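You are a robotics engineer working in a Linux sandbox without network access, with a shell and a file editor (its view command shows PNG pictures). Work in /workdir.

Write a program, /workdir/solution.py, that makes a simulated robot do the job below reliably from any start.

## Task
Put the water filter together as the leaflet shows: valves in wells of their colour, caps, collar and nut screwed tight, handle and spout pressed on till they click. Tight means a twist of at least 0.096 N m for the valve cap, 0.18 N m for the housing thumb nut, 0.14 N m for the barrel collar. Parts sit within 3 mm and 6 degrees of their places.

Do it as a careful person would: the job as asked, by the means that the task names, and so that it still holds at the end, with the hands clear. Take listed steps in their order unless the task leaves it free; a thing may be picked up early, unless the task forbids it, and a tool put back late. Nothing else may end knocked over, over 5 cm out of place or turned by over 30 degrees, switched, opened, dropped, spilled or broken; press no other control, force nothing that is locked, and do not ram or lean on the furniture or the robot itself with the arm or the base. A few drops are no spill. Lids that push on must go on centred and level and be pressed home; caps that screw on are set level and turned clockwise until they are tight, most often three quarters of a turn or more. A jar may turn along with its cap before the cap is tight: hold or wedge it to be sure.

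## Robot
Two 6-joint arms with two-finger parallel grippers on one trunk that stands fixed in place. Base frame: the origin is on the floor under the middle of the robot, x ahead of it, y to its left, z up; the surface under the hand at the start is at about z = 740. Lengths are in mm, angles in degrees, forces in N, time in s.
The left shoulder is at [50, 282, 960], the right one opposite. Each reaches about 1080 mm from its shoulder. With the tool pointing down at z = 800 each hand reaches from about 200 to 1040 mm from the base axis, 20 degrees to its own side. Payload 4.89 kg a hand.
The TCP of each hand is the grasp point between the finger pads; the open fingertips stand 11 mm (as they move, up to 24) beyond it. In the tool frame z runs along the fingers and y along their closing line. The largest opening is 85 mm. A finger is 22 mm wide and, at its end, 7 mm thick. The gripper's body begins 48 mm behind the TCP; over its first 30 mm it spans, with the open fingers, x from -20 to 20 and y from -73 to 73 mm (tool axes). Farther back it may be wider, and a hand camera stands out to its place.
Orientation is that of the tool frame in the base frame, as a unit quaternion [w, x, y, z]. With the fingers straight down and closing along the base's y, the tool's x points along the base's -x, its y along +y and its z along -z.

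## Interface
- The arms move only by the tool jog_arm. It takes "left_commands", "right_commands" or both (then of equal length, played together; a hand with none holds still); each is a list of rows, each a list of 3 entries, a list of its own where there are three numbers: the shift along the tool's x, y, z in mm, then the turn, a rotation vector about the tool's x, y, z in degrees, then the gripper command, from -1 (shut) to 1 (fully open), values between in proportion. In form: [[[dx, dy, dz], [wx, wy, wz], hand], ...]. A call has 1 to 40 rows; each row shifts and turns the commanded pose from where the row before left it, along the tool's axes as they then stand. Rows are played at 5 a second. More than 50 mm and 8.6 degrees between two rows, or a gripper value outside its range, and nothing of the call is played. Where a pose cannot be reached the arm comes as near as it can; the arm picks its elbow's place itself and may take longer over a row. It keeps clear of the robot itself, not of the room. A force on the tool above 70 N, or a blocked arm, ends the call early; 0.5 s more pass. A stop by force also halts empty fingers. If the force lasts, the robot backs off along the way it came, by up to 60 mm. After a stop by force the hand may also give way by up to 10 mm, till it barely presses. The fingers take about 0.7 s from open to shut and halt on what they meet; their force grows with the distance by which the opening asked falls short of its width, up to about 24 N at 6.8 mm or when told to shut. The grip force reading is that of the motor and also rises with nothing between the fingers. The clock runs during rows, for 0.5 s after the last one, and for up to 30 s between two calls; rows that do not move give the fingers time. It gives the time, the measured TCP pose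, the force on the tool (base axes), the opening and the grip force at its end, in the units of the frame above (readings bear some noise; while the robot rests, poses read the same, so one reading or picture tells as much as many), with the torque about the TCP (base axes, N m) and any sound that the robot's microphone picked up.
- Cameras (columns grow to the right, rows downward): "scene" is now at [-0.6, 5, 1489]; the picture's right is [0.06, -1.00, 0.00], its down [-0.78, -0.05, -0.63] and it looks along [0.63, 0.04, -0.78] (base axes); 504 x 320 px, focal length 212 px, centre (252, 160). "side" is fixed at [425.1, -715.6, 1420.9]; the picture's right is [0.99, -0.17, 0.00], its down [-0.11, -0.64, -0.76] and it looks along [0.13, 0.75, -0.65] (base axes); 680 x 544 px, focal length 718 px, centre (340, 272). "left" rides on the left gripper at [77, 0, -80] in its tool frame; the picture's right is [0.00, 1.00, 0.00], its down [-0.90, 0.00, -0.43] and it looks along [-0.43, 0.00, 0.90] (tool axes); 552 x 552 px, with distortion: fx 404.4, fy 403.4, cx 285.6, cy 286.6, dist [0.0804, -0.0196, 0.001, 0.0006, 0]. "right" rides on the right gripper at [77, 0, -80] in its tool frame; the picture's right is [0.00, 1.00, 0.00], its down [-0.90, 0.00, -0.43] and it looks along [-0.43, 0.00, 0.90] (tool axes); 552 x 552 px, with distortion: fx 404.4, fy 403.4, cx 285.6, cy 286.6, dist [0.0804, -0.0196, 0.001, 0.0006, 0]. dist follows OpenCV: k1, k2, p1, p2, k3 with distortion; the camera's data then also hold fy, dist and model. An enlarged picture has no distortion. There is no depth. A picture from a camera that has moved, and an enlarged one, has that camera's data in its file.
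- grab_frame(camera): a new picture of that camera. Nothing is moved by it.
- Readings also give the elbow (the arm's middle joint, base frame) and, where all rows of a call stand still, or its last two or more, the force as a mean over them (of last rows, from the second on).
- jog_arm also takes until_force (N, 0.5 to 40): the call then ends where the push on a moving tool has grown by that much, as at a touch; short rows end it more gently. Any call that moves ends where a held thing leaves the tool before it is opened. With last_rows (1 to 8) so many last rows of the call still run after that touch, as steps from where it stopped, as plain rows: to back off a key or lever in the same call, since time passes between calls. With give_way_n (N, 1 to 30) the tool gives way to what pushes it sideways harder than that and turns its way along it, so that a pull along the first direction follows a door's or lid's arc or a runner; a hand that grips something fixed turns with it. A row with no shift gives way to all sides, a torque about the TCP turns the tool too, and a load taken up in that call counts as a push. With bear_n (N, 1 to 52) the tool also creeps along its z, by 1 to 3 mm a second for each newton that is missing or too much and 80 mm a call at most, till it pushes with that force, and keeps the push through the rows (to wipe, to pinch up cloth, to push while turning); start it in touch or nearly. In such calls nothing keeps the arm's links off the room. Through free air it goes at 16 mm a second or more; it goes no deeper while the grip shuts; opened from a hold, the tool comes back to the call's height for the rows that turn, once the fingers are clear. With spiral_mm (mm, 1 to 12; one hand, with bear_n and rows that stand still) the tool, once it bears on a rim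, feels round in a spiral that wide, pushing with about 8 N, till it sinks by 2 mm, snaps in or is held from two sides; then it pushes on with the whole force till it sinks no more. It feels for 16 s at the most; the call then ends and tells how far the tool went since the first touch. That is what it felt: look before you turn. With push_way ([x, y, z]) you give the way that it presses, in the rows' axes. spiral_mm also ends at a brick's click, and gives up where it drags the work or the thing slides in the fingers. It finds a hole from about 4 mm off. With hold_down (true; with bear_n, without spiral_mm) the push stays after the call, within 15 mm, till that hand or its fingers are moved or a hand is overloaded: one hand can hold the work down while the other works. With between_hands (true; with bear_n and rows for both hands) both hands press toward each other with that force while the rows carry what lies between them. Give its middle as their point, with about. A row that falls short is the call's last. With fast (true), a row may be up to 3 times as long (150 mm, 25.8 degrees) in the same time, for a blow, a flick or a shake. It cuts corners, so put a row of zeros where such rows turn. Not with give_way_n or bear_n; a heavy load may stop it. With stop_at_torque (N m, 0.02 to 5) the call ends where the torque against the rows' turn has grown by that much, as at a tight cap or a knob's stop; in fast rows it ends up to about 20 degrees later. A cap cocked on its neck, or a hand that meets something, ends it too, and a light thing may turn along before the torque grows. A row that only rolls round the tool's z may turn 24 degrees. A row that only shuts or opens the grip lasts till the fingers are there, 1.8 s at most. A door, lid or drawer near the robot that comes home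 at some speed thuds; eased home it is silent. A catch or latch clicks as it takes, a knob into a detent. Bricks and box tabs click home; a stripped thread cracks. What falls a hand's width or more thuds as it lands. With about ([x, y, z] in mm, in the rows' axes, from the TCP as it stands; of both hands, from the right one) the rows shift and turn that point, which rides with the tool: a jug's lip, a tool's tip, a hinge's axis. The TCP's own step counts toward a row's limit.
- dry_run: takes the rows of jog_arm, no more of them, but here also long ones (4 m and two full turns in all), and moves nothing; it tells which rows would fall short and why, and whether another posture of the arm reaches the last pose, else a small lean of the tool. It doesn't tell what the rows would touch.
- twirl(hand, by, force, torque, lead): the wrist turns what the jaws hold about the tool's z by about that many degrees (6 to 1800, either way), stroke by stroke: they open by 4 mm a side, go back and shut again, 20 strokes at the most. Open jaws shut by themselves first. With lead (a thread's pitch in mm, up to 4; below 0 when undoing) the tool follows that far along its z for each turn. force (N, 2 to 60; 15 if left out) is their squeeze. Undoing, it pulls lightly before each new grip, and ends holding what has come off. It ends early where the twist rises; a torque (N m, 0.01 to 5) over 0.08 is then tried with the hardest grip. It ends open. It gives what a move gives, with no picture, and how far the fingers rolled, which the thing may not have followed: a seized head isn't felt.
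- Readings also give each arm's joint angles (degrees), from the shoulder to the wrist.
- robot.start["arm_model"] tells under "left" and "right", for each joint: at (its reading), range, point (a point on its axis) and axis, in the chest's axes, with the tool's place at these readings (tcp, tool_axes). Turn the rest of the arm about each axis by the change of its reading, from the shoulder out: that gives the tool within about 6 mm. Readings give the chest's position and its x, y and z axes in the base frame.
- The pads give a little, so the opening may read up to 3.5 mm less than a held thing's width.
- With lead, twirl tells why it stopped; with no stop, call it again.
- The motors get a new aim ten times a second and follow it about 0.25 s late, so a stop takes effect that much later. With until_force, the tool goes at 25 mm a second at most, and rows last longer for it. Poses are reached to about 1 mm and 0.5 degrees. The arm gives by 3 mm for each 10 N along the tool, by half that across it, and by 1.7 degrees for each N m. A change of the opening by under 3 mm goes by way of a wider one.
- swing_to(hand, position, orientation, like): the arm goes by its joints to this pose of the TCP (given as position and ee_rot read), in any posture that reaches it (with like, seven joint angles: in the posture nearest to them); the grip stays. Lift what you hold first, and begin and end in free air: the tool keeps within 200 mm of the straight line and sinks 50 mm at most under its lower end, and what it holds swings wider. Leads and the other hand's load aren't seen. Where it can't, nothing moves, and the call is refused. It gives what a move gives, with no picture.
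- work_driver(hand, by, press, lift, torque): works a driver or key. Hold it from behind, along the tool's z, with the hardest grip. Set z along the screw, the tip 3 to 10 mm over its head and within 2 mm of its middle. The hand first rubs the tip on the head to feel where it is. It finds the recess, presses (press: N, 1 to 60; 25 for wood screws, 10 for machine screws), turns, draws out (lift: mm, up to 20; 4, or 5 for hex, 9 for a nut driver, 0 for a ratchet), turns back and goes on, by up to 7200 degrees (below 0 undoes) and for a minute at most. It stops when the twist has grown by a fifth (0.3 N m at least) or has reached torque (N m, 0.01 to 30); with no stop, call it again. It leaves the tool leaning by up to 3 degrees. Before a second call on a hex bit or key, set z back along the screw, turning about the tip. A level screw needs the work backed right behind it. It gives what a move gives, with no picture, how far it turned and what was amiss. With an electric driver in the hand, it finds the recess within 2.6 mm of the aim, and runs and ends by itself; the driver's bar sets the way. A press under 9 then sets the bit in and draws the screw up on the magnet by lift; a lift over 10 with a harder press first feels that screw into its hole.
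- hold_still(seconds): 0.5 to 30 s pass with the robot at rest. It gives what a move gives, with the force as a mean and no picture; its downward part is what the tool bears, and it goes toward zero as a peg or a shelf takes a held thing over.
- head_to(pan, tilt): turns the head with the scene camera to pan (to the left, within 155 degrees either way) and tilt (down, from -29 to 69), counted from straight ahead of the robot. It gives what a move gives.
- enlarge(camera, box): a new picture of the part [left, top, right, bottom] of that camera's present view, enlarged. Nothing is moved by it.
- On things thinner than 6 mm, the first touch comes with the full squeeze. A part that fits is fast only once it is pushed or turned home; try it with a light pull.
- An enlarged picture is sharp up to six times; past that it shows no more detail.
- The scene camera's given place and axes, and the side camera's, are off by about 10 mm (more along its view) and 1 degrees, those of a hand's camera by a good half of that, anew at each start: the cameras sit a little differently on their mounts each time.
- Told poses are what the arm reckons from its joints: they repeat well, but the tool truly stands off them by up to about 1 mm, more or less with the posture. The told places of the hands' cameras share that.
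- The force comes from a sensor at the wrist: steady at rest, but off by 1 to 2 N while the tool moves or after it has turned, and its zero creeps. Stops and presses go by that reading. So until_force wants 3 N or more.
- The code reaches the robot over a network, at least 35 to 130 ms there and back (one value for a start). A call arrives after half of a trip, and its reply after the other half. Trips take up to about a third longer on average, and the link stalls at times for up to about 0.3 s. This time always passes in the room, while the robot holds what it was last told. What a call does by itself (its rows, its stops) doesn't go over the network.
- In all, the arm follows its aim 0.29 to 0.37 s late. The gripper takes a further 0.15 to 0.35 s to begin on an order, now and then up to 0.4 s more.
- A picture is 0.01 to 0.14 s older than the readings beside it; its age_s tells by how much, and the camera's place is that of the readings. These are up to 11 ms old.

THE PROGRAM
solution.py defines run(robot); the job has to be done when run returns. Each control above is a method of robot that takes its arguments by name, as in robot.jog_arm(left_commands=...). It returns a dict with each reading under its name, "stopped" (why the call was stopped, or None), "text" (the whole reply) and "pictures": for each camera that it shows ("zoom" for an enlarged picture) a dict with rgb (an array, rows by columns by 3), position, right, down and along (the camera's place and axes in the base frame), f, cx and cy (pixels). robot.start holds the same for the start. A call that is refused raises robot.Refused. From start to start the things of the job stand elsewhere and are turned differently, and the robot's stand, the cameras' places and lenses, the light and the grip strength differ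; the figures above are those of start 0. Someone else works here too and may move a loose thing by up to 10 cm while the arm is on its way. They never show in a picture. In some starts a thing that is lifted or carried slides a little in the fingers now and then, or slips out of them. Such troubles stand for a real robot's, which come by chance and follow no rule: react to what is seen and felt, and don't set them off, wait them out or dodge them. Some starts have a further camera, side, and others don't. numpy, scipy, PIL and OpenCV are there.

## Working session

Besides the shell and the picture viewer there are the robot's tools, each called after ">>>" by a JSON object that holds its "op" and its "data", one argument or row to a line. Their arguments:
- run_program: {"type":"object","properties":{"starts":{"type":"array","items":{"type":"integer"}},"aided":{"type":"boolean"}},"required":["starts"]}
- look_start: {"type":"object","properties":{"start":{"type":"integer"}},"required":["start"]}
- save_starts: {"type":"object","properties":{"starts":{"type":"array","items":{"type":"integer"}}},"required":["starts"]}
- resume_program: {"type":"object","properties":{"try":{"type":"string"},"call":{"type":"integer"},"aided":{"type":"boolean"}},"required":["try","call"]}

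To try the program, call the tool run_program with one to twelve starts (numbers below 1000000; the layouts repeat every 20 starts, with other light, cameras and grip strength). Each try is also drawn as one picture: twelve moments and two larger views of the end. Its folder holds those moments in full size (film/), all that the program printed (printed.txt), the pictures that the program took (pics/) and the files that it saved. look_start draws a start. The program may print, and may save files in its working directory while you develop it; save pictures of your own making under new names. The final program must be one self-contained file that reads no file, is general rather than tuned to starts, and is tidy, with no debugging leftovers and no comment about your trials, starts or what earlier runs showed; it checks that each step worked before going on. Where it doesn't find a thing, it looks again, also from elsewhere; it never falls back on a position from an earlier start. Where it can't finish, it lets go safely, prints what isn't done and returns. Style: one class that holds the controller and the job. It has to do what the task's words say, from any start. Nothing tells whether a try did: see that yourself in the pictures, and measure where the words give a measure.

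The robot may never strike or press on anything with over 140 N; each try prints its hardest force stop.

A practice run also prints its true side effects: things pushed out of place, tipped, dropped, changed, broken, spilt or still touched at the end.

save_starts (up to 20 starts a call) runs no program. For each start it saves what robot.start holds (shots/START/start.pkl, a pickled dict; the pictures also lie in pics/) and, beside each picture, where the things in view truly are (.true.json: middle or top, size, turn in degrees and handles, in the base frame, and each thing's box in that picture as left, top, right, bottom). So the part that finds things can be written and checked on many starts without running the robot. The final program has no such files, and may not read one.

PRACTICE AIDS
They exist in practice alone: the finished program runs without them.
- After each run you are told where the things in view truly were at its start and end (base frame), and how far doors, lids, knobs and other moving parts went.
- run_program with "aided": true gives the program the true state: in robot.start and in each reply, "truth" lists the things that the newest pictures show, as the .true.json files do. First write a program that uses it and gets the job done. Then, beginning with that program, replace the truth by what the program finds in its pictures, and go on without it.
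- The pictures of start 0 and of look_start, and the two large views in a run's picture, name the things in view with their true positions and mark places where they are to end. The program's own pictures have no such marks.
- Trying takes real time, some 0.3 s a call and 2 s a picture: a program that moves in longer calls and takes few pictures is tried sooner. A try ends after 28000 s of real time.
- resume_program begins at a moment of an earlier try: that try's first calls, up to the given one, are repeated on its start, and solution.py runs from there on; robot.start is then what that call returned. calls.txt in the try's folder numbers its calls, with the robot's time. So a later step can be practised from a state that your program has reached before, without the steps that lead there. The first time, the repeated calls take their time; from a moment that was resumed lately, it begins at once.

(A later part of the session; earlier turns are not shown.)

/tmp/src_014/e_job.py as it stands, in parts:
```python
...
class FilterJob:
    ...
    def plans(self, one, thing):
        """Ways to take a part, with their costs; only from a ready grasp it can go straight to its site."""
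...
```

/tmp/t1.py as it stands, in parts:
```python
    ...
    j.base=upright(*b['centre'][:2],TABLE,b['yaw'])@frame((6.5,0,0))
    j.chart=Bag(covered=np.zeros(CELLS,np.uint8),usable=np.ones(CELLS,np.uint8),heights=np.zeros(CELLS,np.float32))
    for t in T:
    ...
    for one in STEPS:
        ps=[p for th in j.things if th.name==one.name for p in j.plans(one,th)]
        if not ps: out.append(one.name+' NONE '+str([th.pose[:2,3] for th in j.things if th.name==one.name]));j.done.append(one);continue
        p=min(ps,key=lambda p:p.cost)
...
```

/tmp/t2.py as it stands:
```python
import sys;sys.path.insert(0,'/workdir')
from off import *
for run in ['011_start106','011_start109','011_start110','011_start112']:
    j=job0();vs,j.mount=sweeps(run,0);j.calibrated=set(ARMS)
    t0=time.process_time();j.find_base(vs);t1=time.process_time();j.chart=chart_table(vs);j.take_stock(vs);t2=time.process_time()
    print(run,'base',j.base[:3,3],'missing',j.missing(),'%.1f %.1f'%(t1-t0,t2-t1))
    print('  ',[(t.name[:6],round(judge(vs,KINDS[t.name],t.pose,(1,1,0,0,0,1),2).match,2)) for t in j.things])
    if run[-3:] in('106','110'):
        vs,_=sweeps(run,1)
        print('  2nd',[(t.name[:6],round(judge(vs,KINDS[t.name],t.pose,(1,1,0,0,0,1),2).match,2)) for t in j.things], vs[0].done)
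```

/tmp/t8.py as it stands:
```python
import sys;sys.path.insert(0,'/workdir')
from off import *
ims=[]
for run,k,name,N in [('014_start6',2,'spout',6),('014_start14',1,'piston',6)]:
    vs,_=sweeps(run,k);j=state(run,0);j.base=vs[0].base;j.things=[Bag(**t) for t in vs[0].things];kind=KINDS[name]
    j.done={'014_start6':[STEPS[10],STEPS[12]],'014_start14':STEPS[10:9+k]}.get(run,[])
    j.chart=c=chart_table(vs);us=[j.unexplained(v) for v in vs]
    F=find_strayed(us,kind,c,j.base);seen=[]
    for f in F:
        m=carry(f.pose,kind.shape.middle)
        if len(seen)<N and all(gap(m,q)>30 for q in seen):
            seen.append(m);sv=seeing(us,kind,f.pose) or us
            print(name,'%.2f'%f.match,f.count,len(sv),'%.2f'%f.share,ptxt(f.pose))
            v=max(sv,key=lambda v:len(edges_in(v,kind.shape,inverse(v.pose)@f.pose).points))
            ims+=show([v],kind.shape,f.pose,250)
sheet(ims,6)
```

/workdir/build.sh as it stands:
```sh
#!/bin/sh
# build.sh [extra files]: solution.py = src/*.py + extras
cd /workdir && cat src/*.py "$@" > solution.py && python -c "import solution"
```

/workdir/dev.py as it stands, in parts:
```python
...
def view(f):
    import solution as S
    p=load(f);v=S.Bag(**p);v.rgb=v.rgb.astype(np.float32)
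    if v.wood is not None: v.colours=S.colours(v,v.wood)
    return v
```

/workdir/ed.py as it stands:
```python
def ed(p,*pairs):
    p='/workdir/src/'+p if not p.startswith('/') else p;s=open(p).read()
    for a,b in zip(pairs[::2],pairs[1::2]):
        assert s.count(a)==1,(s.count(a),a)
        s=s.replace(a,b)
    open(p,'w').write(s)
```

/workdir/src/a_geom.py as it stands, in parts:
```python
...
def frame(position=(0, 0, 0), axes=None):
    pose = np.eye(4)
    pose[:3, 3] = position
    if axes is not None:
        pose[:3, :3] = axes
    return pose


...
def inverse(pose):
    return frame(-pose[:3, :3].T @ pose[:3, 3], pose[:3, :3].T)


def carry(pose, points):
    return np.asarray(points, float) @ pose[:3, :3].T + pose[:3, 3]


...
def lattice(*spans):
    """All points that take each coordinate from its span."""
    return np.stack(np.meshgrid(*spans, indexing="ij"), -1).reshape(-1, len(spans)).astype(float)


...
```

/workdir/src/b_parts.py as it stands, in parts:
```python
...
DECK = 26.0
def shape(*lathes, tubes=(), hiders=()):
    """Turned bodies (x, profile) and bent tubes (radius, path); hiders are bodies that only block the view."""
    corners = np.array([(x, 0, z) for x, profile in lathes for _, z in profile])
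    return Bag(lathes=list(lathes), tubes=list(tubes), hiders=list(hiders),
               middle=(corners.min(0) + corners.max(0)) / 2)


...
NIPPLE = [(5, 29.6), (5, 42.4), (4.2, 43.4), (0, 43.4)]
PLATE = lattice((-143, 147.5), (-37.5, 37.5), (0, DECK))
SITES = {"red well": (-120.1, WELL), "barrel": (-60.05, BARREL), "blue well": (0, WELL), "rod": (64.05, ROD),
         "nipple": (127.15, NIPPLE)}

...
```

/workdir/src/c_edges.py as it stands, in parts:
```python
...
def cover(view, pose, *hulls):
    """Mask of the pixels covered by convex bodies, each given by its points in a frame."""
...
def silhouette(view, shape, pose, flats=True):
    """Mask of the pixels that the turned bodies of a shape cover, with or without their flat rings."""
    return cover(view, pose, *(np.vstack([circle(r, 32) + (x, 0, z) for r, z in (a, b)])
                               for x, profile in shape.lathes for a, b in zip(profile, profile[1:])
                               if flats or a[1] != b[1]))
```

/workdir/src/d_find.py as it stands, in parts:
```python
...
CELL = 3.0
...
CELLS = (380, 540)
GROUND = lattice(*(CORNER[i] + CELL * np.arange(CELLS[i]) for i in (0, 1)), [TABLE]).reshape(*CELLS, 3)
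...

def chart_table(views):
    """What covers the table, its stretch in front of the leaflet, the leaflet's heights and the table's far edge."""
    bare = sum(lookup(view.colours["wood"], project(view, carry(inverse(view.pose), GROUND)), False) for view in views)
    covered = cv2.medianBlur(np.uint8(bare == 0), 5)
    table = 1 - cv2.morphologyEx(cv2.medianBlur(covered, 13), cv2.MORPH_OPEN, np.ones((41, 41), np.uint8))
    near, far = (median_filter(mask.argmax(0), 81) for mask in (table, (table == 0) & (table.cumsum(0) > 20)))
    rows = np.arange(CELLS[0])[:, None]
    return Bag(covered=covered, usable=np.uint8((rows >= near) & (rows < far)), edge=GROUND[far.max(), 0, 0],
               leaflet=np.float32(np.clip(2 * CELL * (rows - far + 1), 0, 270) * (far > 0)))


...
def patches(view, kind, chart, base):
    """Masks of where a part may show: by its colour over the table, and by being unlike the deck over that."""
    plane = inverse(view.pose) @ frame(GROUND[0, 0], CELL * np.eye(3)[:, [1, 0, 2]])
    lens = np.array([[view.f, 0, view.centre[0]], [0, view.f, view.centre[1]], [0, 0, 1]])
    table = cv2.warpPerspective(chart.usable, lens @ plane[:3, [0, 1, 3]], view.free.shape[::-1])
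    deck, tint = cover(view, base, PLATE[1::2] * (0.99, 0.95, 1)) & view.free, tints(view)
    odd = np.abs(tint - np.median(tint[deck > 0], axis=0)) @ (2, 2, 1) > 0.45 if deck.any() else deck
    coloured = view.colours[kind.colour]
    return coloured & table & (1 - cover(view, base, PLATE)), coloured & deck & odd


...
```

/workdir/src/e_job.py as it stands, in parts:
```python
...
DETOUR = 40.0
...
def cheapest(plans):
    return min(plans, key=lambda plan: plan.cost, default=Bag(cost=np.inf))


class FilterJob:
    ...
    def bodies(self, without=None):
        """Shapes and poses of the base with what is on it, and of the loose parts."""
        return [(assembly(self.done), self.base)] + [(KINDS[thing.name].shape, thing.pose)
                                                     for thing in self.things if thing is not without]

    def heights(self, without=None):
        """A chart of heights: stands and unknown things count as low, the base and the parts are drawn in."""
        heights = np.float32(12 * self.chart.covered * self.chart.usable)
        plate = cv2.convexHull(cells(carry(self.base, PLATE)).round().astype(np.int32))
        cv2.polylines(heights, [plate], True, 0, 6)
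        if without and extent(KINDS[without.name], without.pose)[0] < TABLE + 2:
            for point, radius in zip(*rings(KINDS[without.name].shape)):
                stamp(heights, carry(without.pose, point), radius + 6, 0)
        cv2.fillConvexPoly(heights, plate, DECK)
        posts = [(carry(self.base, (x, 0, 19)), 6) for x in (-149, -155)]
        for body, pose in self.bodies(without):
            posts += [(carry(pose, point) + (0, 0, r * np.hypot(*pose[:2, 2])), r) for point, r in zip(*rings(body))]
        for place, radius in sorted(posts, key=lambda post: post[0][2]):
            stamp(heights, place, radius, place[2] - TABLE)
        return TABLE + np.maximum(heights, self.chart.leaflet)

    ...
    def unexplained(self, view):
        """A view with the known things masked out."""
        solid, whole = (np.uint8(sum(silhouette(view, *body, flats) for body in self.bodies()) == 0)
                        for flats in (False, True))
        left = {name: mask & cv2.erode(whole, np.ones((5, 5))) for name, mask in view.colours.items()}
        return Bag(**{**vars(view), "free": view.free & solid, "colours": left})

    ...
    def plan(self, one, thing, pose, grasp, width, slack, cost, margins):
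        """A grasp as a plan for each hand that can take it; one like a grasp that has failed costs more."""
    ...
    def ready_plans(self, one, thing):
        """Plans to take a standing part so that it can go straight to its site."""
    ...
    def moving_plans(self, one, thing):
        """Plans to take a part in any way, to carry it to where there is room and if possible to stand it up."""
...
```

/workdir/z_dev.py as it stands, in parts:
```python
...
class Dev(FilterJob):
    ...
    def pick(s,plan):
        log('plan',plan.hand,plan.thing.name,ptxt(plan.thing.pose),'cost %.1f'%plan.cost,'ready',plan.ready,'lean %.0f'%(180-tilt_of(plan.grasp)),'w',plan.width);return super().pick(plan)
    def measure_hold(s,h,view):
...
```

View /workdir/v/m.png

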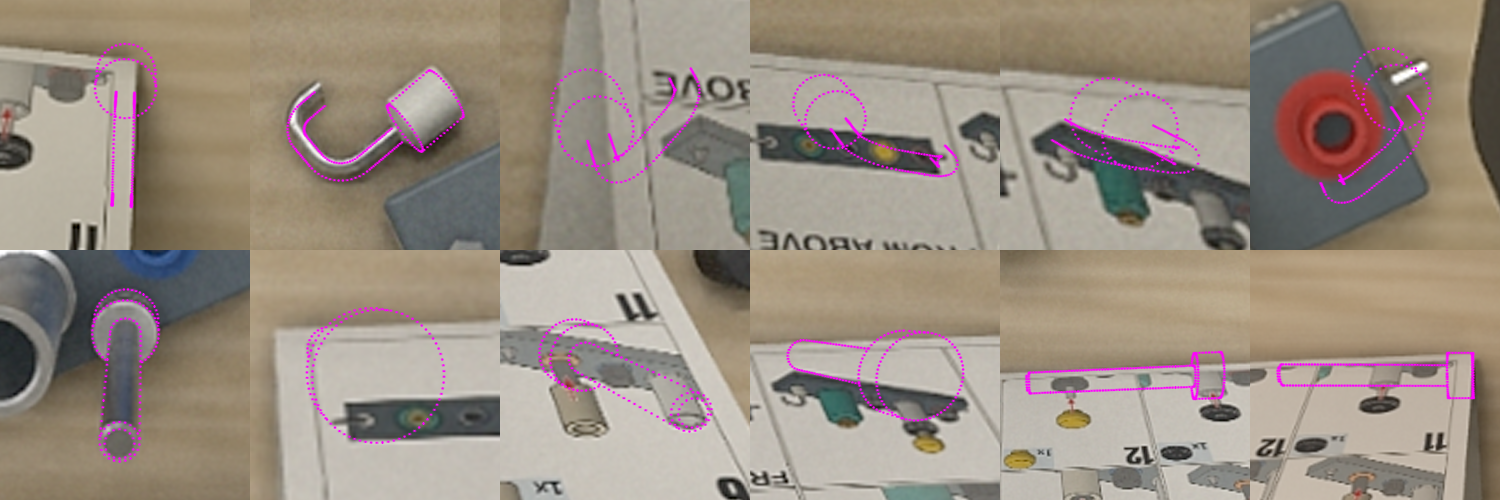

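View /workdir/v/m1.png

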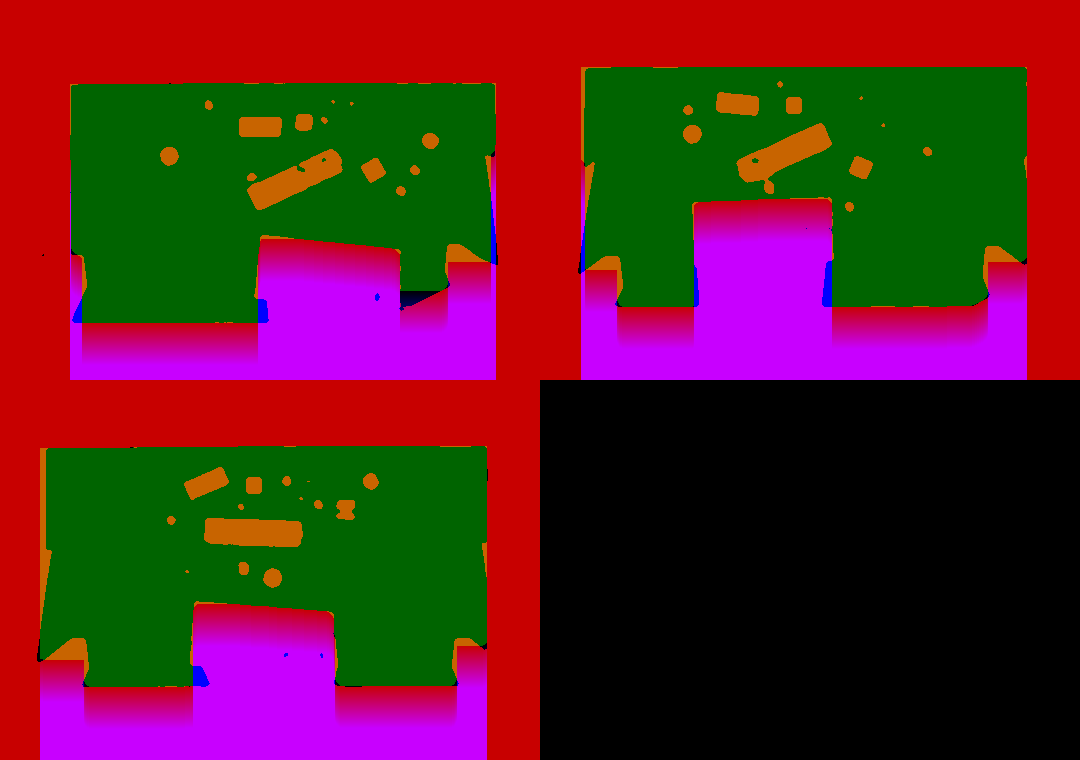

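```bash
cd /workdir && python - <<'E'
from ed import ed
ed('b_parts.py','''PLATE = lattice((-143, 147.5), (-37.5, 37.5), (0, DECK))
''','''PLATE = lattice((-143, 147.5), (-37.5, 37.5), (0, DECK))
INLET = lattice((-162, -143), (-6, 6), (7, 19))
''')
ed('d_find.py','''def chart_table(views):''','''def charted(view, mask, height=0.0):
    """A mask on the chart of the table, raised to a height, as it lies in a view."""
    plane = inverse(view.pose) @ frame(GROUND[0, 0] + (0, 0, height), CELL * np.eye(3)[:, [1, 0, 2]])
    lens = np.array([[view.f, 0, view.centre[0]], [0, view.f, view.centre[1]], [0, 0, 1]])
    return cv2.warpPerspective(np.uint8(mask), lens @ plane[:3, [0, 1, 3]], view.free.shape[::-1])


def chart_table(views):''',
'''    plane = inverse(view.pose) @ frame(GROUND[0, 0], CELL * np.eye(3)[:, [1, 0, 2]])
    lens = np.array([[view.f, 0, view.centre[0]], [0, view.f, view.centre[1]], [0, 0, 1]])
    table = cv2.warpPerspective(chart.usable, lens @ plane[:3, [0, 1, 3]], view.free.shape[::-1])
''','',
'''    return coloured & table & (1 - cover(view, base, PLATE)), coloured & deck & odd''',
'''    return coloured & charted(view, chart.usable) & (1 - cover(view, base, PLATE, INLET)), coloured & deck & odd''')
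ed('e_job.py','''        """A view with the known things masked out."""
        solid, whole = (np.uint8(sum(silhouette(view, *body, flats) for body in self.bodies()) == 0)
''','''        """A view with the leaflet and the known things masked out."""
        leaflet = sum(charted(view, self.chart.leaflet > height, height) for height in range(0, 270, 15))
        solid, whole = (np.uint8(leaflet + sum(silhouette(view, *body, flats) for body in self.bodies()) == 0)
''','''        posts = [(carry(self.base, (x, 0, 19)), 6) for x in (-149, -155)]
''','''        posts = [(place, 6) for place in carry(self.base, INLET * (0.97, 0, 1))]
''')
E
./build.sh && (python /tmp/t7.py 0 > /tmp/o0 2>&1 & python /tmp/t7.py 1 > /tmp/o1 2>&1; wait; cat /tmp/o0 /tmp/o1 | grep -v "lean\|ready")
```

```text
014_start8 blue valve 12 1s [[839.0, 113.0, 747.0]] 1077.0
   0.81 [829.  110.1 746.2] tilt 92 aim 18 head -162
014_start12 filter housing 30 15s [[597.0, 88.0, 766.0]] 1032.0
   0.81 [593.2  46.6 765.6] tilt 91 aim 85 head -92
  close 0.67 (0.67 3950 | 0.39 3933) [594.   46.6 766.7] tilt 90 aim 86 head 142 20s
014_start14 piston 84 26s [[553.0, -95.0, 822.0]] 981.0
   0.80 [552.7 -93.4 766.2] tilt 0 aim -148 head 0
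   0.35 [550.1 -83.1 781. ] tilt 98 aim -65 head 116
   0.30 [ 659.1 -244.5  768.6] tilt 95 aim -90 head 92
   0.22 [652.3  68.1 765.5] tilt 97 aim -87 head 92
   0.19 [658.2  55.4 851.5] tilt 179 aim 119 head -180
   0.18 [ 669.6 -335.1  852.2] tilt 180 aim -20 head -180
  close 0.79 (0.81 670 | 0.34 598) [553.1 -93.8 766. ] tilt 0 aim 42 head 0 20s
014_start2 valve cap 54 7s [[425.0, 159.0, 753.0], [596.0, 184.0, 753.0]] 1032.0
   0.70 [424.9 160.4 740.9] tilt 1 aim -113 head -0
   0.49 [ 319.  -114.7  776.7] tilt 77 aim -180 head -178
   0.41 [649.4  49.7 778.7] tilt 84 aim -177 head -177
   0.35 [ 600.1 -141.4  766.4] tilt 177 aim -62 head -180
   0.29 [618.4  90.3 779.3] tilt 88 aim -93 head -92
  close 0.46 (0.46 1355 | 0.25 1737) [425.1 160.3 740. ] tilt 0 aim 141 head -0 7s
014_start6 spout 180 15s [[586.0, -79.0, 748.0]] 1029.0
   0.70 [578.5 -46.8 750. ] tilt 86 aim -51 head -140
   0.51 [758.7 -30.2 767. ] tilt 93 aim 84 head -7
   0.17 [648.  -36.5 752.6] tilt 4 aim -100 head 24
  close 0.68 (0.67 1390 | 0.41 1318) [577.8 -46.4 752.5] tilt 91 aim -53 head -143 17s
014_start14 pump handle 48 10s [[618.0, -124.0, 759.0]] 981.0
   0.69 [ 612.1 -110.7  748.1] tilt 55 aim -62 head -72
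  close 0.56 (0.56 2052 | 0.16 2567) [ 611.3 -110.1  749.4] tilt 56 aim -61 head -56 19s
014_start9 seal 33 4s [[356.0, -160.0, 760.0], [486.0, -116.0, 787.0]] 981.0
   0.82 [ 483.3 -116.2  786.8] tilt 91 aim 8 head -172
  close 0.70 (0.42 1193 | 0.63 1195) [ 488.9 -115.4  787. ] tilt 90 aim -171 head -2 7s
```

```bash
cd /workdir && sed -i "s/\[('014_start6',2,'spout',6),('014_start14',1,'piston',6)\]/[('014_start6',2,'spout',2),('014_start2',2,'valve cap',4)]/; s/'014_start14':STEPS\[10:9+k\]}/'014_start2':[STEPS[13]]}/" /tmp/t8.py && python /tmp/t8.py
```

```text
spout 0.70 723 4 0.81 [578.5 -46.8 750. ] tilt 86 aim -51 head -140
spout 0.51 225 2 0.50 [758.7 -30.2 767. ] tilt 93 aim 84 head -7
valve cap 0.70 381 3 1.00 [424.9 160.4 740.9] tilt 1 aim -113 head -0
valve cap 0.49 405 3 0.92 [ 319.  -114.7  776.7] tilt 77 aim -180 head -178
valve cap 0.41 231 2 0.81 [649.4  49.7 778.7] tilt 84 aim -177 head -177
valve cap 0.35 117 1 0.69 [ 600.1 -141.4  766.4] tilt 177 aim -62 head -180
```

View /workdir/v/m.png

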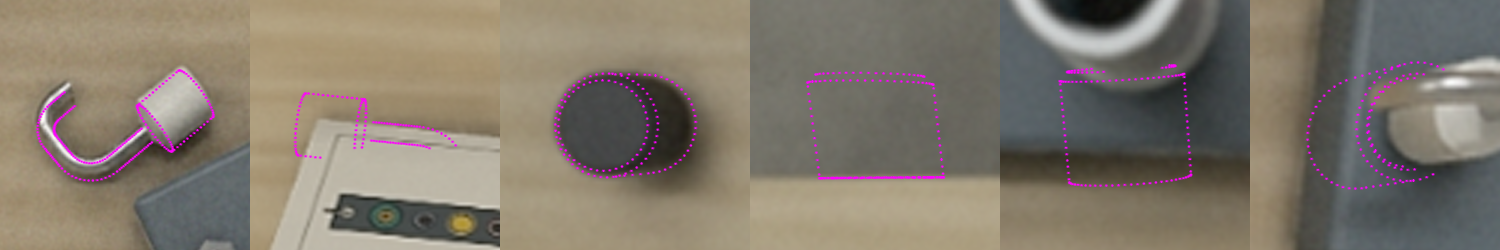

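```bash
cd /workdir && python - <<'E'
from ed import ed
ed('/tmp/t1.py',"heights=np.zeros(CELLS,np.float32))","leaflet=np.zeros(CELLS,np.float32),edge=1000)",
'''        ps=[p for th in j.things if th.name==one.name for p in j.plans(one,th)]
''','''        ps=[p for th in j.things if th.name==one.name for p in j.ready_plans(one,th)]
        for p in ps: p.ready=True
        if cheapest(ps).cost>DETOUR:
            out.append('ready cost %.0f'%cheapest(ps).cost)
            for p in [p for th in j.things if th.name==one.name for p in j.moving_plans(one,th)]: p.ready=False;p.cost+=DETOUR;ps.append(p)
''')
ed('/workdir/z_dev.py',"'ready',plan.ready,","'open %.0f'%plan.opening,")
E
(python /tmp/t1.py > /tmp/o0 2>&1 & python /tmp/t2.py > /tmp/o1 2>&1; wait; cat /tmp/o0; sed 's/np.float64//g' /tmp/o1)
```

```text
0 [616. -56.] -89.0 4.8s []
1 [515. -70.] 81.0 4.5s []
2 [604. -11.] -92.0 4.5s []
3 [648.   0.] 76.0 4.4s []
4 [591.  88.] -83.0 5.4s []
5 [444.  40.] -87.0 4.9s []
6 [594.  75.] -65.0 4.3s []
7 [431.  64.] -91.0 4.7s []
8 [657.  58.] -97.0 4.3s []
9 [514. -50.] -92.0 4.7s []
10 [532.  89.] -75.0 13.5s ['valve cap [321. 506.] left cost 10.8 ready True lean 5', 'ready cost inf', 'valve cap [264. 323.] left cost 45.6 ready False lean 20', '-> [690.   160.   770.22] 3.3s']
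11 [699.  68.] 120.0 4.3s []
12 [530.  31.] -92.0 4.5s []
13 [ 486. -114.] -99.0 4.4s []
14 [518. -82.] 115.0 4.3s []
15 [607. -32.] -90.0 5.0s []
16 [509.  83.] -91.0 4.5s []
17 [585. -14.] -92.0 4.2s []
18 [572.   4.] -88.0 4.6s []
19 [561. -31.] 79.0 13.3s ['ready cost inf', 'red valve [261. 308.] left cost 48.2 ready False lean 20', '-> [730.    40.   770.33] 3.4s', 'housing thumb nut [ 257. -239.] right cost 11.8 ready True lean 5']
011_start106 base [593.14  75.49 740.  ] missing [] 7.4 24.2
   [('seal', (1.0)), ('seal', (0.94)), ('housin', (0.91)), ('red va', (0.89)), ('carbon', (0.89)), ('spout', (0.88)), ('filter', (0.83)), ('blue v', (0.83)), ('piston', (0.75)), ('cerami', (0.75)), ('valve ', (0.72)), ('valve ', (0.71)), ('barrel', (0.57)), ('pump h', (0.54))]
  2nd [('seal', (0.0)), ('seal', (0.0)), ('housin', (0.91)), ('red va', (0.0)), ('carbon', (0.0)), ('spout', (0.89)), ('filter', (0.0)), ('blue v', (0.0)), ('piston', (0.72)), ('cerami', (0.0)), ('valve ', (0.0)), ('valve ', (0.0)), ('barrel', (0.56)), ('pump h', (0.69))] 8
011_start109 base [513.68 -50.72 740.  ] missing [] 7.6 25.9
   [('seal', (0.98)), ('seal', (0.9)), ('blue v', (0.86)), ('red va', (0.87)), ('carbon', (0.85)), ('piston', (0.8)), ('spout', (0.78)), ('housin', (0.78)), ('barrel', (0.75)), ('valve ', (0.72)), ('pump h', (0.72)), ('cerami', (0.72)), ('valve ', (0.7)), ('filter', (0.69))]
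011_start110 base [530.99  87.75 740.  ] missing [] 5.9 27.2
   [('seal', (0.95)), ('seal', (0.95)), ('carbon', (0.93)), ('blue v', (0.89)), ('housin', (0.85)), ('spout', (0.81)), ('red va', (0.8)), ('pump h', (0.79)), ('valve ', (0.77)), ('valve ', (0.75)), ('cerami', (0.73)), ('piston', (0.73)), ('filter', (0.72)), ('barrel', (0.6))]
  2nd [('seal', (0.95)), ('seal', (0.94)), ('carbon', (0.93)), ('blue v', (0.0)), ('housin', (0.76)), ('spout', (0.81)), ('red va', (0.0)), ('pump h', (0.69)), ('valve ', (0.0)), ('valve ', (0.75)), ('cerami', (0.72)), ('piston', (0.74)), ('filter', (0.76)), ('barrel', (0.6))] 3
011_start112 base [530.67  30.24 740.  ] missing [] 7.8 26.1
   [('seal', (0.9)), ('seal', (0.81)), ('carbon', (0.87)), ('red va', (0.88)), ('blue v', (0.89)), ('spout', (0.86)), ('housin', (0.86)), ('pump h', (0.8)), ('piston', (0.75)), ('valve ', (0.75)), ('cerami', (0.72)), ('barrel', (0.69)), ('valve ', (0.63)), ('filter', (0.6))]
```

```bash
cd /workdir && ./build.sh z_dev.py && cp -r src /tmp/src_015 && df -h /workdir | tail -1 && du -sh runs
```

```text
/dev/vda        252G  5.5G   76G   7% /
4.1G	runs
```

>>> {"op": "run_program", "data": {
  "starts": [210,219,200,201,202,203,204,205]
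}}

```text
start 210: the program ran to its end; ended at 962 s after 477 calls; force stops 0; side effects: none; picture: runs/015_start210/film.png
truly, at the start (base frame, mm): filter base middle [530.0, 95.0, 801.0], turned -75.0 degrees; red valve middle [393.0, 73.0, 751.0], turned 22.0 degrees; blue valve middle [246.0, -28.0, 751.0], turned 147.0 degrees; seal middle [308.0, 21.0, 760.0], turned -79.0 degrees; seal middle [321.0, -48.0, 760.0], turned -79.0 degrees; carbon core middle [322.0, -145.0, 775.0], turned 165.0 degrees; ceramic element middle [393.0, -246.0, 775.0], turned 169.0 degrees; filter housing middle [621.0, -146.0, 782.0], turned -90.0 degrees; piston middle [390.0, 288.0, 806.0], turned -92.0 degrees; valve cap middle [321.0, 506.0, 753.0], turned 50.0 degrees; valve cap middle [264.0, 322.0, 753.0], turned 16.0 degrees; housing thumb nut middle [529.0, -250.0, 747.0], turned 69.0 degrees; barrel collar middle [537.0, 427.0, 748.0], turned 52.0 degrees; pump handle middle [554.0, 301.0, 756.0], turned -110.0 degrees; spout middle [402.0, -124.0, 771.0], turned 135.0 degrees; piston stand middle [390.0, 288.0, 752.0], turned -92.0 degrees
truly, at the end (base frame, mm): filter base middle [529.0, 95.0, 801.0], turned -75.0 degrees; red valve middle [499.0, 205.0, 777.0], turned 17.0 degrees; blue valve middle [531.0, 89.0, 777.0], turned -103.0 degrees; seal middle [548.0, 27.0, 768.0], turned -80.0 degrees; seal middle [549.0, 27.0, 843.0], turned -68.0 degrees; carbon core middle [548.0, 27.0, 806.0], turned -180.0 degrees; ceramic element middle [549.0, 27.0, 806.0], turned 122.0 degrees; filter housing middle [548.0, 27.0, 808.0], turned -139.0 degrees; piston middle [515.0, 146.0, 822.0], turned -127.0 degrees; valve cap middle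 [531.0, 89.0, 780.0], turned 66.0 degrees; valve cap middle [499.0, 204.0, 780.0], turned -42.0 degrees; housing thumb nut middle [548.0, 27.0, 857.0], turned -6.0 degrees; barrel collar middle [515.0, 147.0, 840.0], turned -1.0 degrees; pump handle middle [515.0, 146.0, 881.0], turned -145.0 degrees; spout middle [569.0, -47.0, 801.0], turned -74.0 degrees; piston stand middle [390.0, 288.0, 752.0], turned -92.0 degrees
blue valve: the blue valve is no longer where it was
done 14 962.1

start 219: the program ran to its end; ended at 968 s after 434 calls; force stops 0; side effects: none; picture: runs/015_start219/film.png
truly, at the start (base frame, mm): filter base middle [560.0, -37.0, 801.0], turned 79.0 degrees; red valve middle [261.0, 308.0, 751.0], turned -59.0 degrees; blue valve middle [313.0, -80.0, 751.0], turned 20.0 degrees; seal middle [404.0, -140.0, 760.0], turned -95.0 degrees; seal middle [397.0, -210.0, 760.0], turned -95.0 degrees; carbon core middle [512.0, -349.0, 775.0], turned -107.0 degrees; ceramic element middle [441.0, -419.0, 775.0], turned 85.0 degrees; filter housing middle [428.0, 31.0, 782.0], turned 90.0 degrees; piston middle [566.0, 172.0, 806.0], turned -99.0 degrees; valve cap middle [509.0, 310.0, 753.0], turned -64.0 degrees; valve cap middle [369.0, 354.0, 753.0], turned 67.0 degrees; housing thumb nut middle [257.0, -239.0, 747.0], turned -151.0 degrees; barrel collar middle [427.0, 224.0, 748.0], turned -152.0 degrees; pump handle middle [338.0, 96.0, 756.0], turned 166.0 degrees; spout middle [279.0, 198.0, 771.0], turned -11.0 degrees; piston stand middle [566.0, 172.0, 752.0], turned -99.0 degrees
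truly, at the end (base frame, mm): filter base middle [559.0, -37.0, 801.0], turned 79.0 degrees; red valve middle [538.0, -148.0, 777.0], turned 16.0 degrees; blue valve middle [561.0, -30.0, 777.0], turned -71.0 degrees; seal middle [573.0, 33.0, 768.0], turned 4.0 degrees; seal middle [572.0, 33.0, 843.0], turned -70.0 degrees; carbon core middle [572.0, 33.0, 806.0], turned -58.0 degrees; ceramic element middle [572.0, 33.0, 806.0], turned 141.0 degrees; filter housing middle [573.0, 33.0, 808.0], turned 155.0 degrees; piston middle [549.0, -89.0, 822.0], turned -51.0 degrees; valve cap middle [538.0, -148.0, 780.0], turned 54.0 degrees; valve cap middle [561.0, -30.0, 780.0], turned -5.0 degrees; housing thumb nut middle [573.0, 33.0, 857.0], turned -167.0 degrees; barrel collar middle [549.0, -89.0, 840.0], turned -103.0 degrees; pump handle middle [549.0, -89.0, 881.0], turned 155.0 degrees; spout middle [587.0, 108.0, 801.0], turned 79.0 degrees
done 14 967.9

start 200: the program ran to its end; ended at 887 s after 433 calls; force stops 0; side effects: none; picture: runs/015_start200/film.png
truly, at the start (base frame, mm): filter base middle [616.0, -50.0, 801.0], turned -89.0 degrees; red valve middle [523.0, 103.0, 751.0], turned -133.0 degrees; blue valve middle [749.0, -7.0, 751.0], turned -108.0 degrees; seal middle [507.0, -141.0, 760.0], turned -123.0 degrees; seal middle [469.0, -200.0, 760.0], turned -123.0 degrees; carbon core middle [743.0, -52.0, 775.0], turned 64.0 degrees; ceramic element middle [713.0, -148.0, 775.0], turned -143.0 degrees; filter housing middle [466.0, -294.0, 782.0], turned -79.0 degrees; piston middle [701.0, 170.0, 806.0], turned -65.0 degrees; valve cap middle [457.0, 319.0, 753.0], turned -60.0 degrees; valve cap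 middle [518.0, 15.0, 753.0], turned 80.0 degrees; housing thumb nut middle [602.0, -247.0, 747.0], turned -63.0 degrees; barrel collar middle [569.0, 232.0, 748.0], turned -54.0 degrees; pump handle middle [426.0, 93.0, 756.0], turned -54.0 degrees; spout middle [636.0, -321.0, 771.0], turned -77.0 degrees; piston stand middle [701.0, 170.0, 752.0], turned -65.0 degrees
truly, at the end (base frame, mm): filter base middle [616.0, -49.0, 801.0], turned -89.0 degrees; red valve middle [613.0, 64.0, 777.0], turned -162.0 degrees; blue valve middle [615.0, -56.0, 777.0], turned -58.0 degrees; seal middle [617.0, -121.0, 768.0], turned 174.0 degrees; seal middle [617.0, -120.0, 843.0], turned 140.0 degrees; carbon core middle [617.0, -120.0, 806.0], turned -5.0 degrees; ceramic element middle [616.0, -120.0, 806.0], turned 156.0 degrees; filter housing middle [616.0, -120.0, 808.0], turned -132.0 degrees; piston middle [615.0, 4.0, 822.0], turned -104.0 degrees; valve cap middle [614.0, 64.0, 780.0], turned -110.0 degrees; valve cap middle [616.0, -56.0, 780.0], turned -179.0 degrees; housing thumb nut middle [617.0, -120.0, 857.0], turned 128.0 degrees; barrel collar middle [615.0, 4.0, 840.0], turned -86.0 degrees; pump handle middle [615.0, 4.0, 881.0], turned -80.0 degrees; spout middle [618.0, -197.0, 801.0], turned -89.0 degrees
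done 14 887.0

start 201: the program ran to its end; ended at 919 s after 431 calls; force stops 0; side effects: none; picture: runs/015_start201/film.png
truly, at the start (base frame, mm): filter base middle [514.0, -76.0, 801.0], turned 81.0 degrees; red valve middle [646.0, 231.0, 751.0], turned 40.0 degrees; blue valve middle [424.0, -47.0, 751.0], turned -117.0 degrees; seal middle [368.0, -149.0, 760.0], turned -74.0 degrees; seal middle [387.0, -217.0, 760.0], turned -74.0 degrees; carbon core middle [322.0, -295.0, 775.0], turned 98.0 degrees; ceramic element middle [433.0, -298.0, 775.0], turned -92.0 degrees; filter housing middle [611.0, -312.0, 782.0], turned 149.0 degrees; piston middle [577.0, 242.0, 806.0], turned -107.0 degrees; valve cap middle [390.0, 233.0, 753.0], turned 167.0 degrees; valve cap middle [383.0, 298.0, 753.0], turned 67.0 degrees; housing thumb nut middle [376.0, -318.0, 747.0], turned 3.0 degrees; barrel collar middle [536.0, 379.0, 748.0], turned 119.0 degrees; pump handle middle [377.0, 108.0, 756.0], turned 38.0 degrees; spout middle [523.0, 160.0, 771.0], turned 31.0 degrees; piston stand middle [577.0, 242.0, 752.0], turned -107.0 degrees
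truly, at the end (base frame, mm): filter base middle [513.0, -76.0, 801.0], turned 81.0 degrees; red valve middle [496.0, -188.0, 777.0], turned -9.0 degrees; blue valve middle [514.0, -69.0, 777.0], turned -146.0 degrees; seal middle [523.0, -6.0, 768.0], turned -102.0 degrees; seal middle [524.0, -5.0, 843.0], turned -46.0 degrees; carbon core middle [524.0, -6.0, 806.0], turned 139.0 degrees; ceramic element middle [525.0, -6.0, 806.0], turned -52.0 degrees; filter housing middle [524.0, -5.0, 808.0], turned -173.0 degrees; piston middle [505.0, -129.0, 822.0], turned -66.0 degrees; valve cap middle [514.0, -69.0, 780.0], turned 147.0 degrees; valve cap middle [496.0, -188.0, 780.0], turned -172.0 degrees; housing thumb nut middle [524.0, -6.0, 857.0], turned 13.0 degrees; barrel collar middle [505.0, -128.0, 840.0], turned 150.0 degrees; pump handle middle [505.0, -129.0, 881.0], turned 29.0 degrees; spout middle [536.0, 70.0, 801.0], turned 82.0 degrees
done 14 918.8

start 202: the program ran to its end; ended at 841 s after 408 calls; force stops 0; side effects: none; picture: runs/015_start202/film.png
truly, at the start (base frame, mm): filter base middle [604.0, -5.0, 801.0], turned -92.0 degrees; red valve middle [395.0, 415.0, 751.0], turned 118.0 degrees; blue valve middle [434.0, 261.0, 751.0], turned -3.0 degrees; seal middle [397.0, -51.0, 760.0], turned -70.0 degrees; seal middle [421.0, -117.0, 760.0], turned -70.0 degrees; carbon core middle [515.0, -259.0, 775.0], turned -14.0 degrees; ceramic element middle [508.0, -170.0, 775.0], turned -157.0 degrees; filter housing middle [380.0, -347.0, 782.0], turned -158.0 degrees; piston middle [702.0, 172.0, 806.0], turned -76.0 degrees; valve cap middle [490.0, 203.0, 753.0], turned 0.0 degrees; valve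 cap middle [596.0, 184.0, 753.0], turned 3.0 degrees; housing thumb nut middle [427.0, -207.0, 747.0], turned -172.0 degrees; barrel collar middle [415.0, 319.0, 748.0], turned 162.0 degrees; pump handle middle [639.0, 261.0, 756.0], turned 128.0 degrees; spout middle [417.0, -271.0, 771.0], turned 41.0 degrees; piston stand middle [702.0, 172.0, 752.0], turned -76.0 degrees
truly, at the end (base frame, mm): filter base middle [604.0, -5.0, 801.0], turned -92.0 degrees; red valve middle [608.0, 108.0, 777.0], turned 47.0 degrees; blue valve middle [603.0, -11.0, 777.0], turned 175.0 degrees; seal middle [602.0, -76.0, 768.0], turned -87.0 degrees; seal middle [602.0, -76.0, 843.0], turned -45.0 degrees; carbon core middle [602.0, -76.0, 806.0], turned 34.0 degrees; ceramic element middle [602.0, -76.0, 806.0], turned -120.0 degrees; filter housing middle [602.0, -76.0, 808.0], turned -104.0 degrees; piston middle [606.0, 48.0, 822.0], turned -18.0 degrees; valve cap middle [603.0, -12.0, 780.0], turned 139.0 degrees; valve cap middle [607.0, 108.0, 780.0], turned 2.0 degrees; housing thumb nut middle [601.0, -76.0, 857.0], turned 94.0 degrees; barrel collar middle [605.0, 48.0, 840.0], turned -129.0 degrees; pump handle middle [606.0, 48.0, 881.0], turned 177.0 degrees; spout middle [599.0, -152.0, 801.0], turned -92.0 degrees
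done 14 841.2

start 203: the program ran to its end; ended at 996 s after 464 calls; force stops 0; side effects: none; picture: runs/015_start203/film.png
truly, at the start (base frame, mm): filter base middle [646.0, -6.0, 801.0], turned 76.0 degrees; red valve middle [825.0, -47.0, 751.0], turned 91.0 degrees; blue valve middle [649.0, 179.0, 751.0], turned 78.0 degrees; seal middle [522.0, -89.0, 760.0], turned -90.0 degrees; seal middle [522.0, -159.0, 760.0], turned -90.0 degrees; carbon core middle [476.0, -234.0, 775.0], turned 107.0 degrees; ceramic element middle [615.0, -347.0, 775.0], turned -77.0 degrees; filter housing middle [797.0, -291.0, 782.0], turned 26.0 degrees; piston middle [783.0, 205.0, 806.0], turned -78.0 degrees; valve cap middle [680.0, 327.0, 753.0], turned 75.0 degrees; valve cap middle [875.0, 339.0, 753.0], turned 156.0 degrees; housing thumb nut middle [764.0, -125.0, 747.0], turned 26.0 degrees; barrel collar middle [502.0, 80.0, 748.0], turned 78.0 degrees; pump handle middle [499.0, 316.0, 756.0], turned -34.0 degrees; spout middle [512.0, 201.0, 771.0], turned 170.0 degrees; spout block middle [525.0, 0.0, 751.0], turned -90.0 degrees
truly, at the end (base frame, mm): filter base middle [646.0, -6.0, 801.0], turned 76.0 degrees; red valve middle [618.0, -116.0, 777.0], turned -173.0 degrees; blue valve middle [647.0, 1.0, 777.0], turned 104.0 degrees; seal middle [663.0, 63.0, 768.0], turned -5.0 degrees; seal middle [663.0, 63.0, 843.0], turned -12.0 degrees; carbon core middle [662.0, 62.0, 806.0], turned 132.0 degrees; ceramic element middle [662.0, 63.0, 806.0], turned -34.0 degrees; filter housing middle [662.0, 63.0, 808.0], turned 59.0 degrees; piston middle [633.0, -58.0, 822.0], turned -32.0 degrees; valve cap middle [647.0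, 1.0, 780.0], turned 11.0 degrees; valve cap middle [618.0, -116.0, 780.0], turned -98.0 degrees; housing thumb nut middle [663.0, 63.0, 857.0], turned 14.0 degrees; barrel collar middle [633.0, -58.0, 840.0], turned 54.0 degrees; pump handle middle [633.0, -58.0, 881.0], turned 22.0 degrees; spout middle [681.0, 137.0, 801.0], turned 76.0 degrees
pump handle: the pump handle is no longer where it was
done 14 996.1

start 204: the program ran to its end; ended at 845 s after 404 calls; force stops 0; side effects: none; picture: runs/015_start204/film.png
truly, at the start (base frame, mm): filter base middle [590.0, 94.0, 801.0], turned -83.0 degrees; red valve middle [325.0, 111.0, 751.0], turned 133.0 degrees; blue valve middle [431.0, 73.0, 751.0], turned 38.0 degrees; seal middle [384.0, -37.0, 760.0], turned -94.0 degrees; seal middle [379.0, -107.0, 760.0], turned -94.0 degrees; carbon core middle [560.0, -123.0, 775.0], turned -115.0 degrees; ceramic element middle [632.0, -154.0, 775.0], turned -144.0 degrees; filter housing middle [460.0, -140.0, 782.0], turned -90.0 degrees; piston middle [607.0, 348.0, 806.0], turned -126.0 degrees; valve cap middle [385.0, 259.0, 753.0], turned -139.0 degrees; valve cap middle [324.0, 172.0, 753.0], turned 40.0 degrees; housing thumb nut middle [497.0, 93.0, 747.0], turned 70.0 degrees; barrel collar middle [402.0, 418.0, 748.0], turned 92.0 degrees; pump handle middle [504.0, 474.0, 756.0], turned 30.0 degrees; spout middle [387.0, -234.0, 771.0], turned 49.0 degrees; piston stand middle [607.0, 348.0, 752.0], turned -126.0 degrees
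truly, at the end (base frame, mm): filter base middle [589.0, 94.0, 801.0], turned -84.0 degrees; red valve middle [577.0, 206.0, 777.0], turned 109.0 degrees; blue valve middle [590.0, 86.0, 777.0], turned -155.0 degrees; seal middle [597.0, 23.0, 843.0], turned -102.0 degrees; seal middle [597.0, 23.0, 768.0], turned -78.0 degrees; carbon core middle [597.0, 24.0, 806.0], turned -178.0 degrees; ceramic element middle [598.0, 23.0, 806.0], turned 160.0 degrees; filter housing middle [597.0, 23.0, 808.0], turned -98.0 degrees; piston middle [584.0, 147.0, 822.0], turned -179.0 degrees; valve cap middle [576.0, 206.0, 780.0], turned 178.0 degrees; valve cap middle [590.0, 87.0, 780.0], turned -163.0 degrees; housing thumb nut middle [597.0, 23.0, 857.0], turned 3.0 degrees; barrel collar middle [583.0, 146.0, 840.0], turned 28.0 degrees; pump handle middle [584.0, 147.0, 881.0], turned -84.0 degrees; spout middle [606.0, -53.0, 801.0], turned -84.0 degrees; piston stand middle [607.0, 348.0, 752.0], turned -126.0 degrees
done 14 845.4

start 205: the program ran to its end; ended at 978 s after 456 calls; force stops 0; side effects: none; picture: runs/015_start205/film.png
truly, at the start (base frame, mm): filter base middle [444.0, 46.0, 801.0], turned -87.0 degrees; red valve middle [357.0, -200.0, 751.0], turned 3.0 degrees; seal middle [319.0, -28.0, 760.0], turned -90.0 degrees; seal middle [319.0, -98.0, 760.0], turned -90.0 degrees; carbon core middle [597.0, 66.0, 775.0], turned -124.0 degrees; ceramic element middle [568.0, -265.0, 775.0], turned -2.0 degrees; filter housing middle [543.0, 149.0, 782.0], turned 145.0 degrees; piston middle [524.0, 323.0, 806.0], turned -60.0 degrees; valve cap middle [606.0, 249.0, 753.0], turned -124.0 degrees; valve cap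 middle [272.0, 164.0, 753.0], turned 107.0 degrees; housing thumb nut middle [348.0, 189.0, 747.0], turned -72.0 degrees; barrel collar middle [423.0, 489.0, 748.0], turned -106.0 degrees; pump handle middle [313.0, 266.0, 756.0], turned 156.0 degrees; spout middle [413.0, 272.0, 771.0], turned 151.0 degrees; piston stand middle [524.0, 324.0, 752.0], turned -60.0 degrees; leaflet middle [769.0, -1.0, 873.0], turned -90.0 degrees
truly, at the end (base frame, mm): filter base middle [444.0, 47.0, 801.0], turned -87.0 degrees; red valve middle [438.0, 160.0, 777.0], turned 5.0 degrees; seal middle [448.0, -24.0, 768.0], turned 173.0 degrees; seal middle [447.0, -24.0, 843.0], turned -170.0 degrees; carbon core middle [448.0, -24.0, 806.0], turned -152.0 degrees; ceramic element middle [448.0, -23.0, 806.0], turned -51.0 degrees; filter housing middle [448.0, -24.0, 808.0], turned 115.0 degrees; piston middle [441.0, 100.0, 822.0], turned -108.0 degrees; valve cap middle [438.0, 160.0, 780.0], turned 172.0 degrees; valve cap middle [444.0, 40.0, 780.0], turned -171.0 degrees; housing thumb nut middle [448.0, -24.0, 857.0], turned -137.0 degrees; barrel collar middle [441.0, 100.0, 840.0], turned 177.0 degrees; pump handle middle [441.0, 100.0, 881.0], turned 109.0 degrees; spout middle [452.0, -101.0, 801.0], turned -87.0 degrees; piston stand middle [524.0, 323.0, 752.0], turned -60.0 degrees
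blue valve: the blue valve is no longer where it was
done 14 977.7
```

```bash
cd /workdir && cat stats.py | head -40; cat sec.sh; ./sec.sh 015_start203 3 | cut -c1-230 | tail -32
```

```text
import re,sys,glob,collections
D=collections.defaultdict(lambda:collections.defaultdict(list))
for pat in sys.argv[1:]:
  for f in glob.glob(f'runs/{pat}/log.txt'):
    cur=None;prev=None;n=0
    for l in open(f):
        if l.startswith('====='): cur=l[6:].strip()
        m=re.match(r'  fit (\w+) \[(.*)\] m ([\d.]+)',l)
        if m and cur:
            n=n+1 if prev==m.group(1) else 0;prev=m.group(1)
            if prev in('pick','offer','inspect') or (prev=='measure_hold' and n==0): D[cur][prev[:4]+str(n)].append(float(m.group(3)))
            if prev=='inspect' and n==1: D[cur]['dz'].append(float(m.group(2).split()[2]))
        else: prev=None
        if cur and 'first touch' in l: D[cur]['spiral'].append(1)
for k,d in D.items(): print(k[:22].ljust(22),*[f'{a} {min(v):.2f}-{max(v):.2f}' if a!='spiral' else f'spirals {len(v)}' for a,v in d.items()])
#!/bin/sh
# sec.sh run n : n-th section of the log
awk -v N=$2 '/=====/{k++} k==N' runs/$1/log.txt | sed 's/stopped in row \([0-9]*\) ([a-z]* hand): \(the [a-z]*\).*/STOP \1 \2/' | cut -c1-${3:-200}
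#95 196.8 l screw<persist 6 [-1.03  0.4  65.8 ]  F [-2.2, -1.6, 0.1] T [0.04, 0.04, -0.01] w 30.1 24.8 j6 -35.7 
#96 198.9 l stroke<screw 7 [-0.81  1.17 65.3 ]  F [-6.1, 0.7, 1.6] T [-0.14, -0.29, 0.01] w 30.1 24.4 j6 -123.9 
#97 201.8 l screw<persist 6 [-0.52  0.84 64.7 ]  F [-2.3, -0.9, 0.4] T [-0.07, 0.01, 0.01] w 30.1 24.7 j6 -35.3 
#98 203.8 l stroke<screw 7 [-0.42  0.86 64.3 ]  F [-6.1, 0.5, 1.8] T [-0.08, -0.36, 0.01] w 30.1 24.9 j6 -123.4 
#99 208.1 l screw<persist 6 [-0.45  0.96 64.6 ]  F [-1.2, -0.8, 0.3] T [0.02, -0.01, 0.01] w 30.1 25.0 j6 -35.6 
#100 210.2 l stroke<screw 7 [-0.42  0.86 64.3 ]  F [-7.0, 1.3, 2.8] T [-0.17, -0.46, 0.0] w 30.1 24.6 j6 -123.8 
#101 214.3 l screw<persist 6 [-0.28  1.1  63.5 ]  F [-0.8, -0.8, 0.5] T [0.0, 0.07, 0.02] w 30.1 24.7 j6 -35.4 
#102 216.4 l stroke<screw 7 [-0.52  0.84 63.2 ]  F [-3.0, 0.3, 1.4] T [-0.08, -0.43, 0.01] w 30.1 24.5 j6 -123.6 
#103 219.8 l screw<persist 6 [-0.55  0.93 63.4 ]  F [-3.2, 0.7, 0.3] T [-0.05, 0.04, 0.03] w 30.4 24.7 j6 -35.9 
#104 221.9 l stroke<screw 7 [-0.5   0.74 63.  ]  F [-3.3, 0.5, 2.0] T [-0.06, -0.53, 0.01] w 30.4 25.3 j6 -123.8 
#105 224.8 l screw<persist 6 [-0.81  0.76 63.  ]  F [-1.7, -0.7, 0.3] T [0.05, -0.02, -0.02] w 30.4 24.5 j6 -35.7 
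#106 227.1 l stroke<screw 7 [-0.55  0.93 62.4 ]  F [-6.8, 1.6, 2.5] T [-0.21, -0.42, 0.01] w 30.4 24.3 j6 -123.5 
#107 230.8 l screw<persist 6 [-0.69  0.69 62.7 ]  F [-2.1, -1.6, 0.5] T [-0.01, 0.07, -0.02] w 30.4 24.8 j6 -35.8 
#108 232.8 l stroke<screw 7 [-0.69  1.1  62.2 ]  F [-5.6, 0.7, 2.2] T [-0.12, -0.23, 0.01] w 30.4 24.7 j6 -123.6 
#109 236.7 l screw<persist 6 [-1.22  0.35 61.6 ]  F [-1.4, 0.0, 0.1] T [-0.13, 0.03, 0.0] w 30.4 24.8 j6 -35.6 
#110 238.9 l stroke<screw 7 [-1.2   1.49 61.1 ]  F [-5.3, 0.2, 1.3] T [-0.07, -0.23, -0.01] w 30.4 25.1 j6 -123.9 
#111 242.0 l screw<persist 6 [-0.98  0.61 61.4 ]  F [-1.4, -0.8, 0.4] T [-0.04, -0.01, 0.03] w 30.4 24.5 j6 -35.4 
#112 244.1 l stroke<screw 7 [-1.01  1.12 60.9 ]  F [-5.8, 0.7, 1.5] T [-0.1, -0.28, -0.01] w 30.4 24.7 j6 -123.6 
#113 247.3 l screw<persist 6 [-0.98  0.61 60.9 ]  F [-2.1, -1.9, 0.2] T [0.03, 0.08, -0.02] w 30.4 25.3 j6 -35.6 
#114 249.4 l stroke<screw 7 [-0.74  0.88 60.4 ]  F [-6.1, 0.7, 1.4] T [-0.16, -0.38, 0.0] w 30.4 24.9 j6 -108.0 
#115 252.5 l tighten<screw 7 [-0.44  0.13 60.4 ]  F [-0.3, 0.0, -0.3] T [-0.02, -0.04, 0.01] w 42.7 0.1 j6 -35.9 
#116 254.2 l tighten<screw 3 [-0.95  0.52 60.5 ]  F [-2.8, -0.5, 0.1] T [-0.13, -0.01, 0.0] w 30.4 25.1 j6 -36.0 
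#117 260.5 l stroke<tighten<screw 34 [-1.32  0.73 60.2 ]  F [-2.1, 0.0, 1.0] T [-0.09, -0.2, -0.11] w 30.4 25.1 j6 -76.4 STOP 19 the torque
#118 262.4 l tighten<screw 5 [-1.2   0.66 60.2 ]  F [-0.1, -0.2, 0.1] T [0.04, -0.01, 0.01] w 42.3 0.1 j6 -41.9 
#119 264.1 l tighten<screw 3 [-1.05  0.49 60.3 ]  F [0.9, 0.1, 0.4] T [0.03, -0.04, 0.03] w 30.1 25.1 j6 -41.9 
#120 265.2 l stroke<tighten<screw 20 [-1.12  0.37 60.2 ]  F [0.0, 0.7, 0.9] T [-0.06, 0.01, -0.05] w 30.1 24.5 j6 -42.8 STOP 3 the torque
#121 267.5 l stroke<tighten<screw 6 [-1.41  0.3  60.2 ]  F [0.2, -3.0, 0.0] T [-0.04, 0.01, 0.38] w 30.1 24.7 j6 -46.0 
#122 269.0 l grip<let_go 1 [647.1   0.4 799.9]  F [0.1, -0.1, 0.3] T [0.03, 0.01, 0.01] w 44.4 0.1 j6 -46.6 
#123 271.5 l move<let_go 9 [646.5   0.7 965.2]  F [0.0, -0.2, 0.0] T [0.04, -0.02, 0.0] w 44.4 0.1 j6 -46.6 
  pic 29 inspect
  fit inspect [-0.85 -0.19 -0.   -0.   -0.    0.08] m 0.82 sh 0.85
  fit inspect [ 0.04  0.    0.44 -0.   -0.   -0.  ] m 0.87 sh 1.00
```

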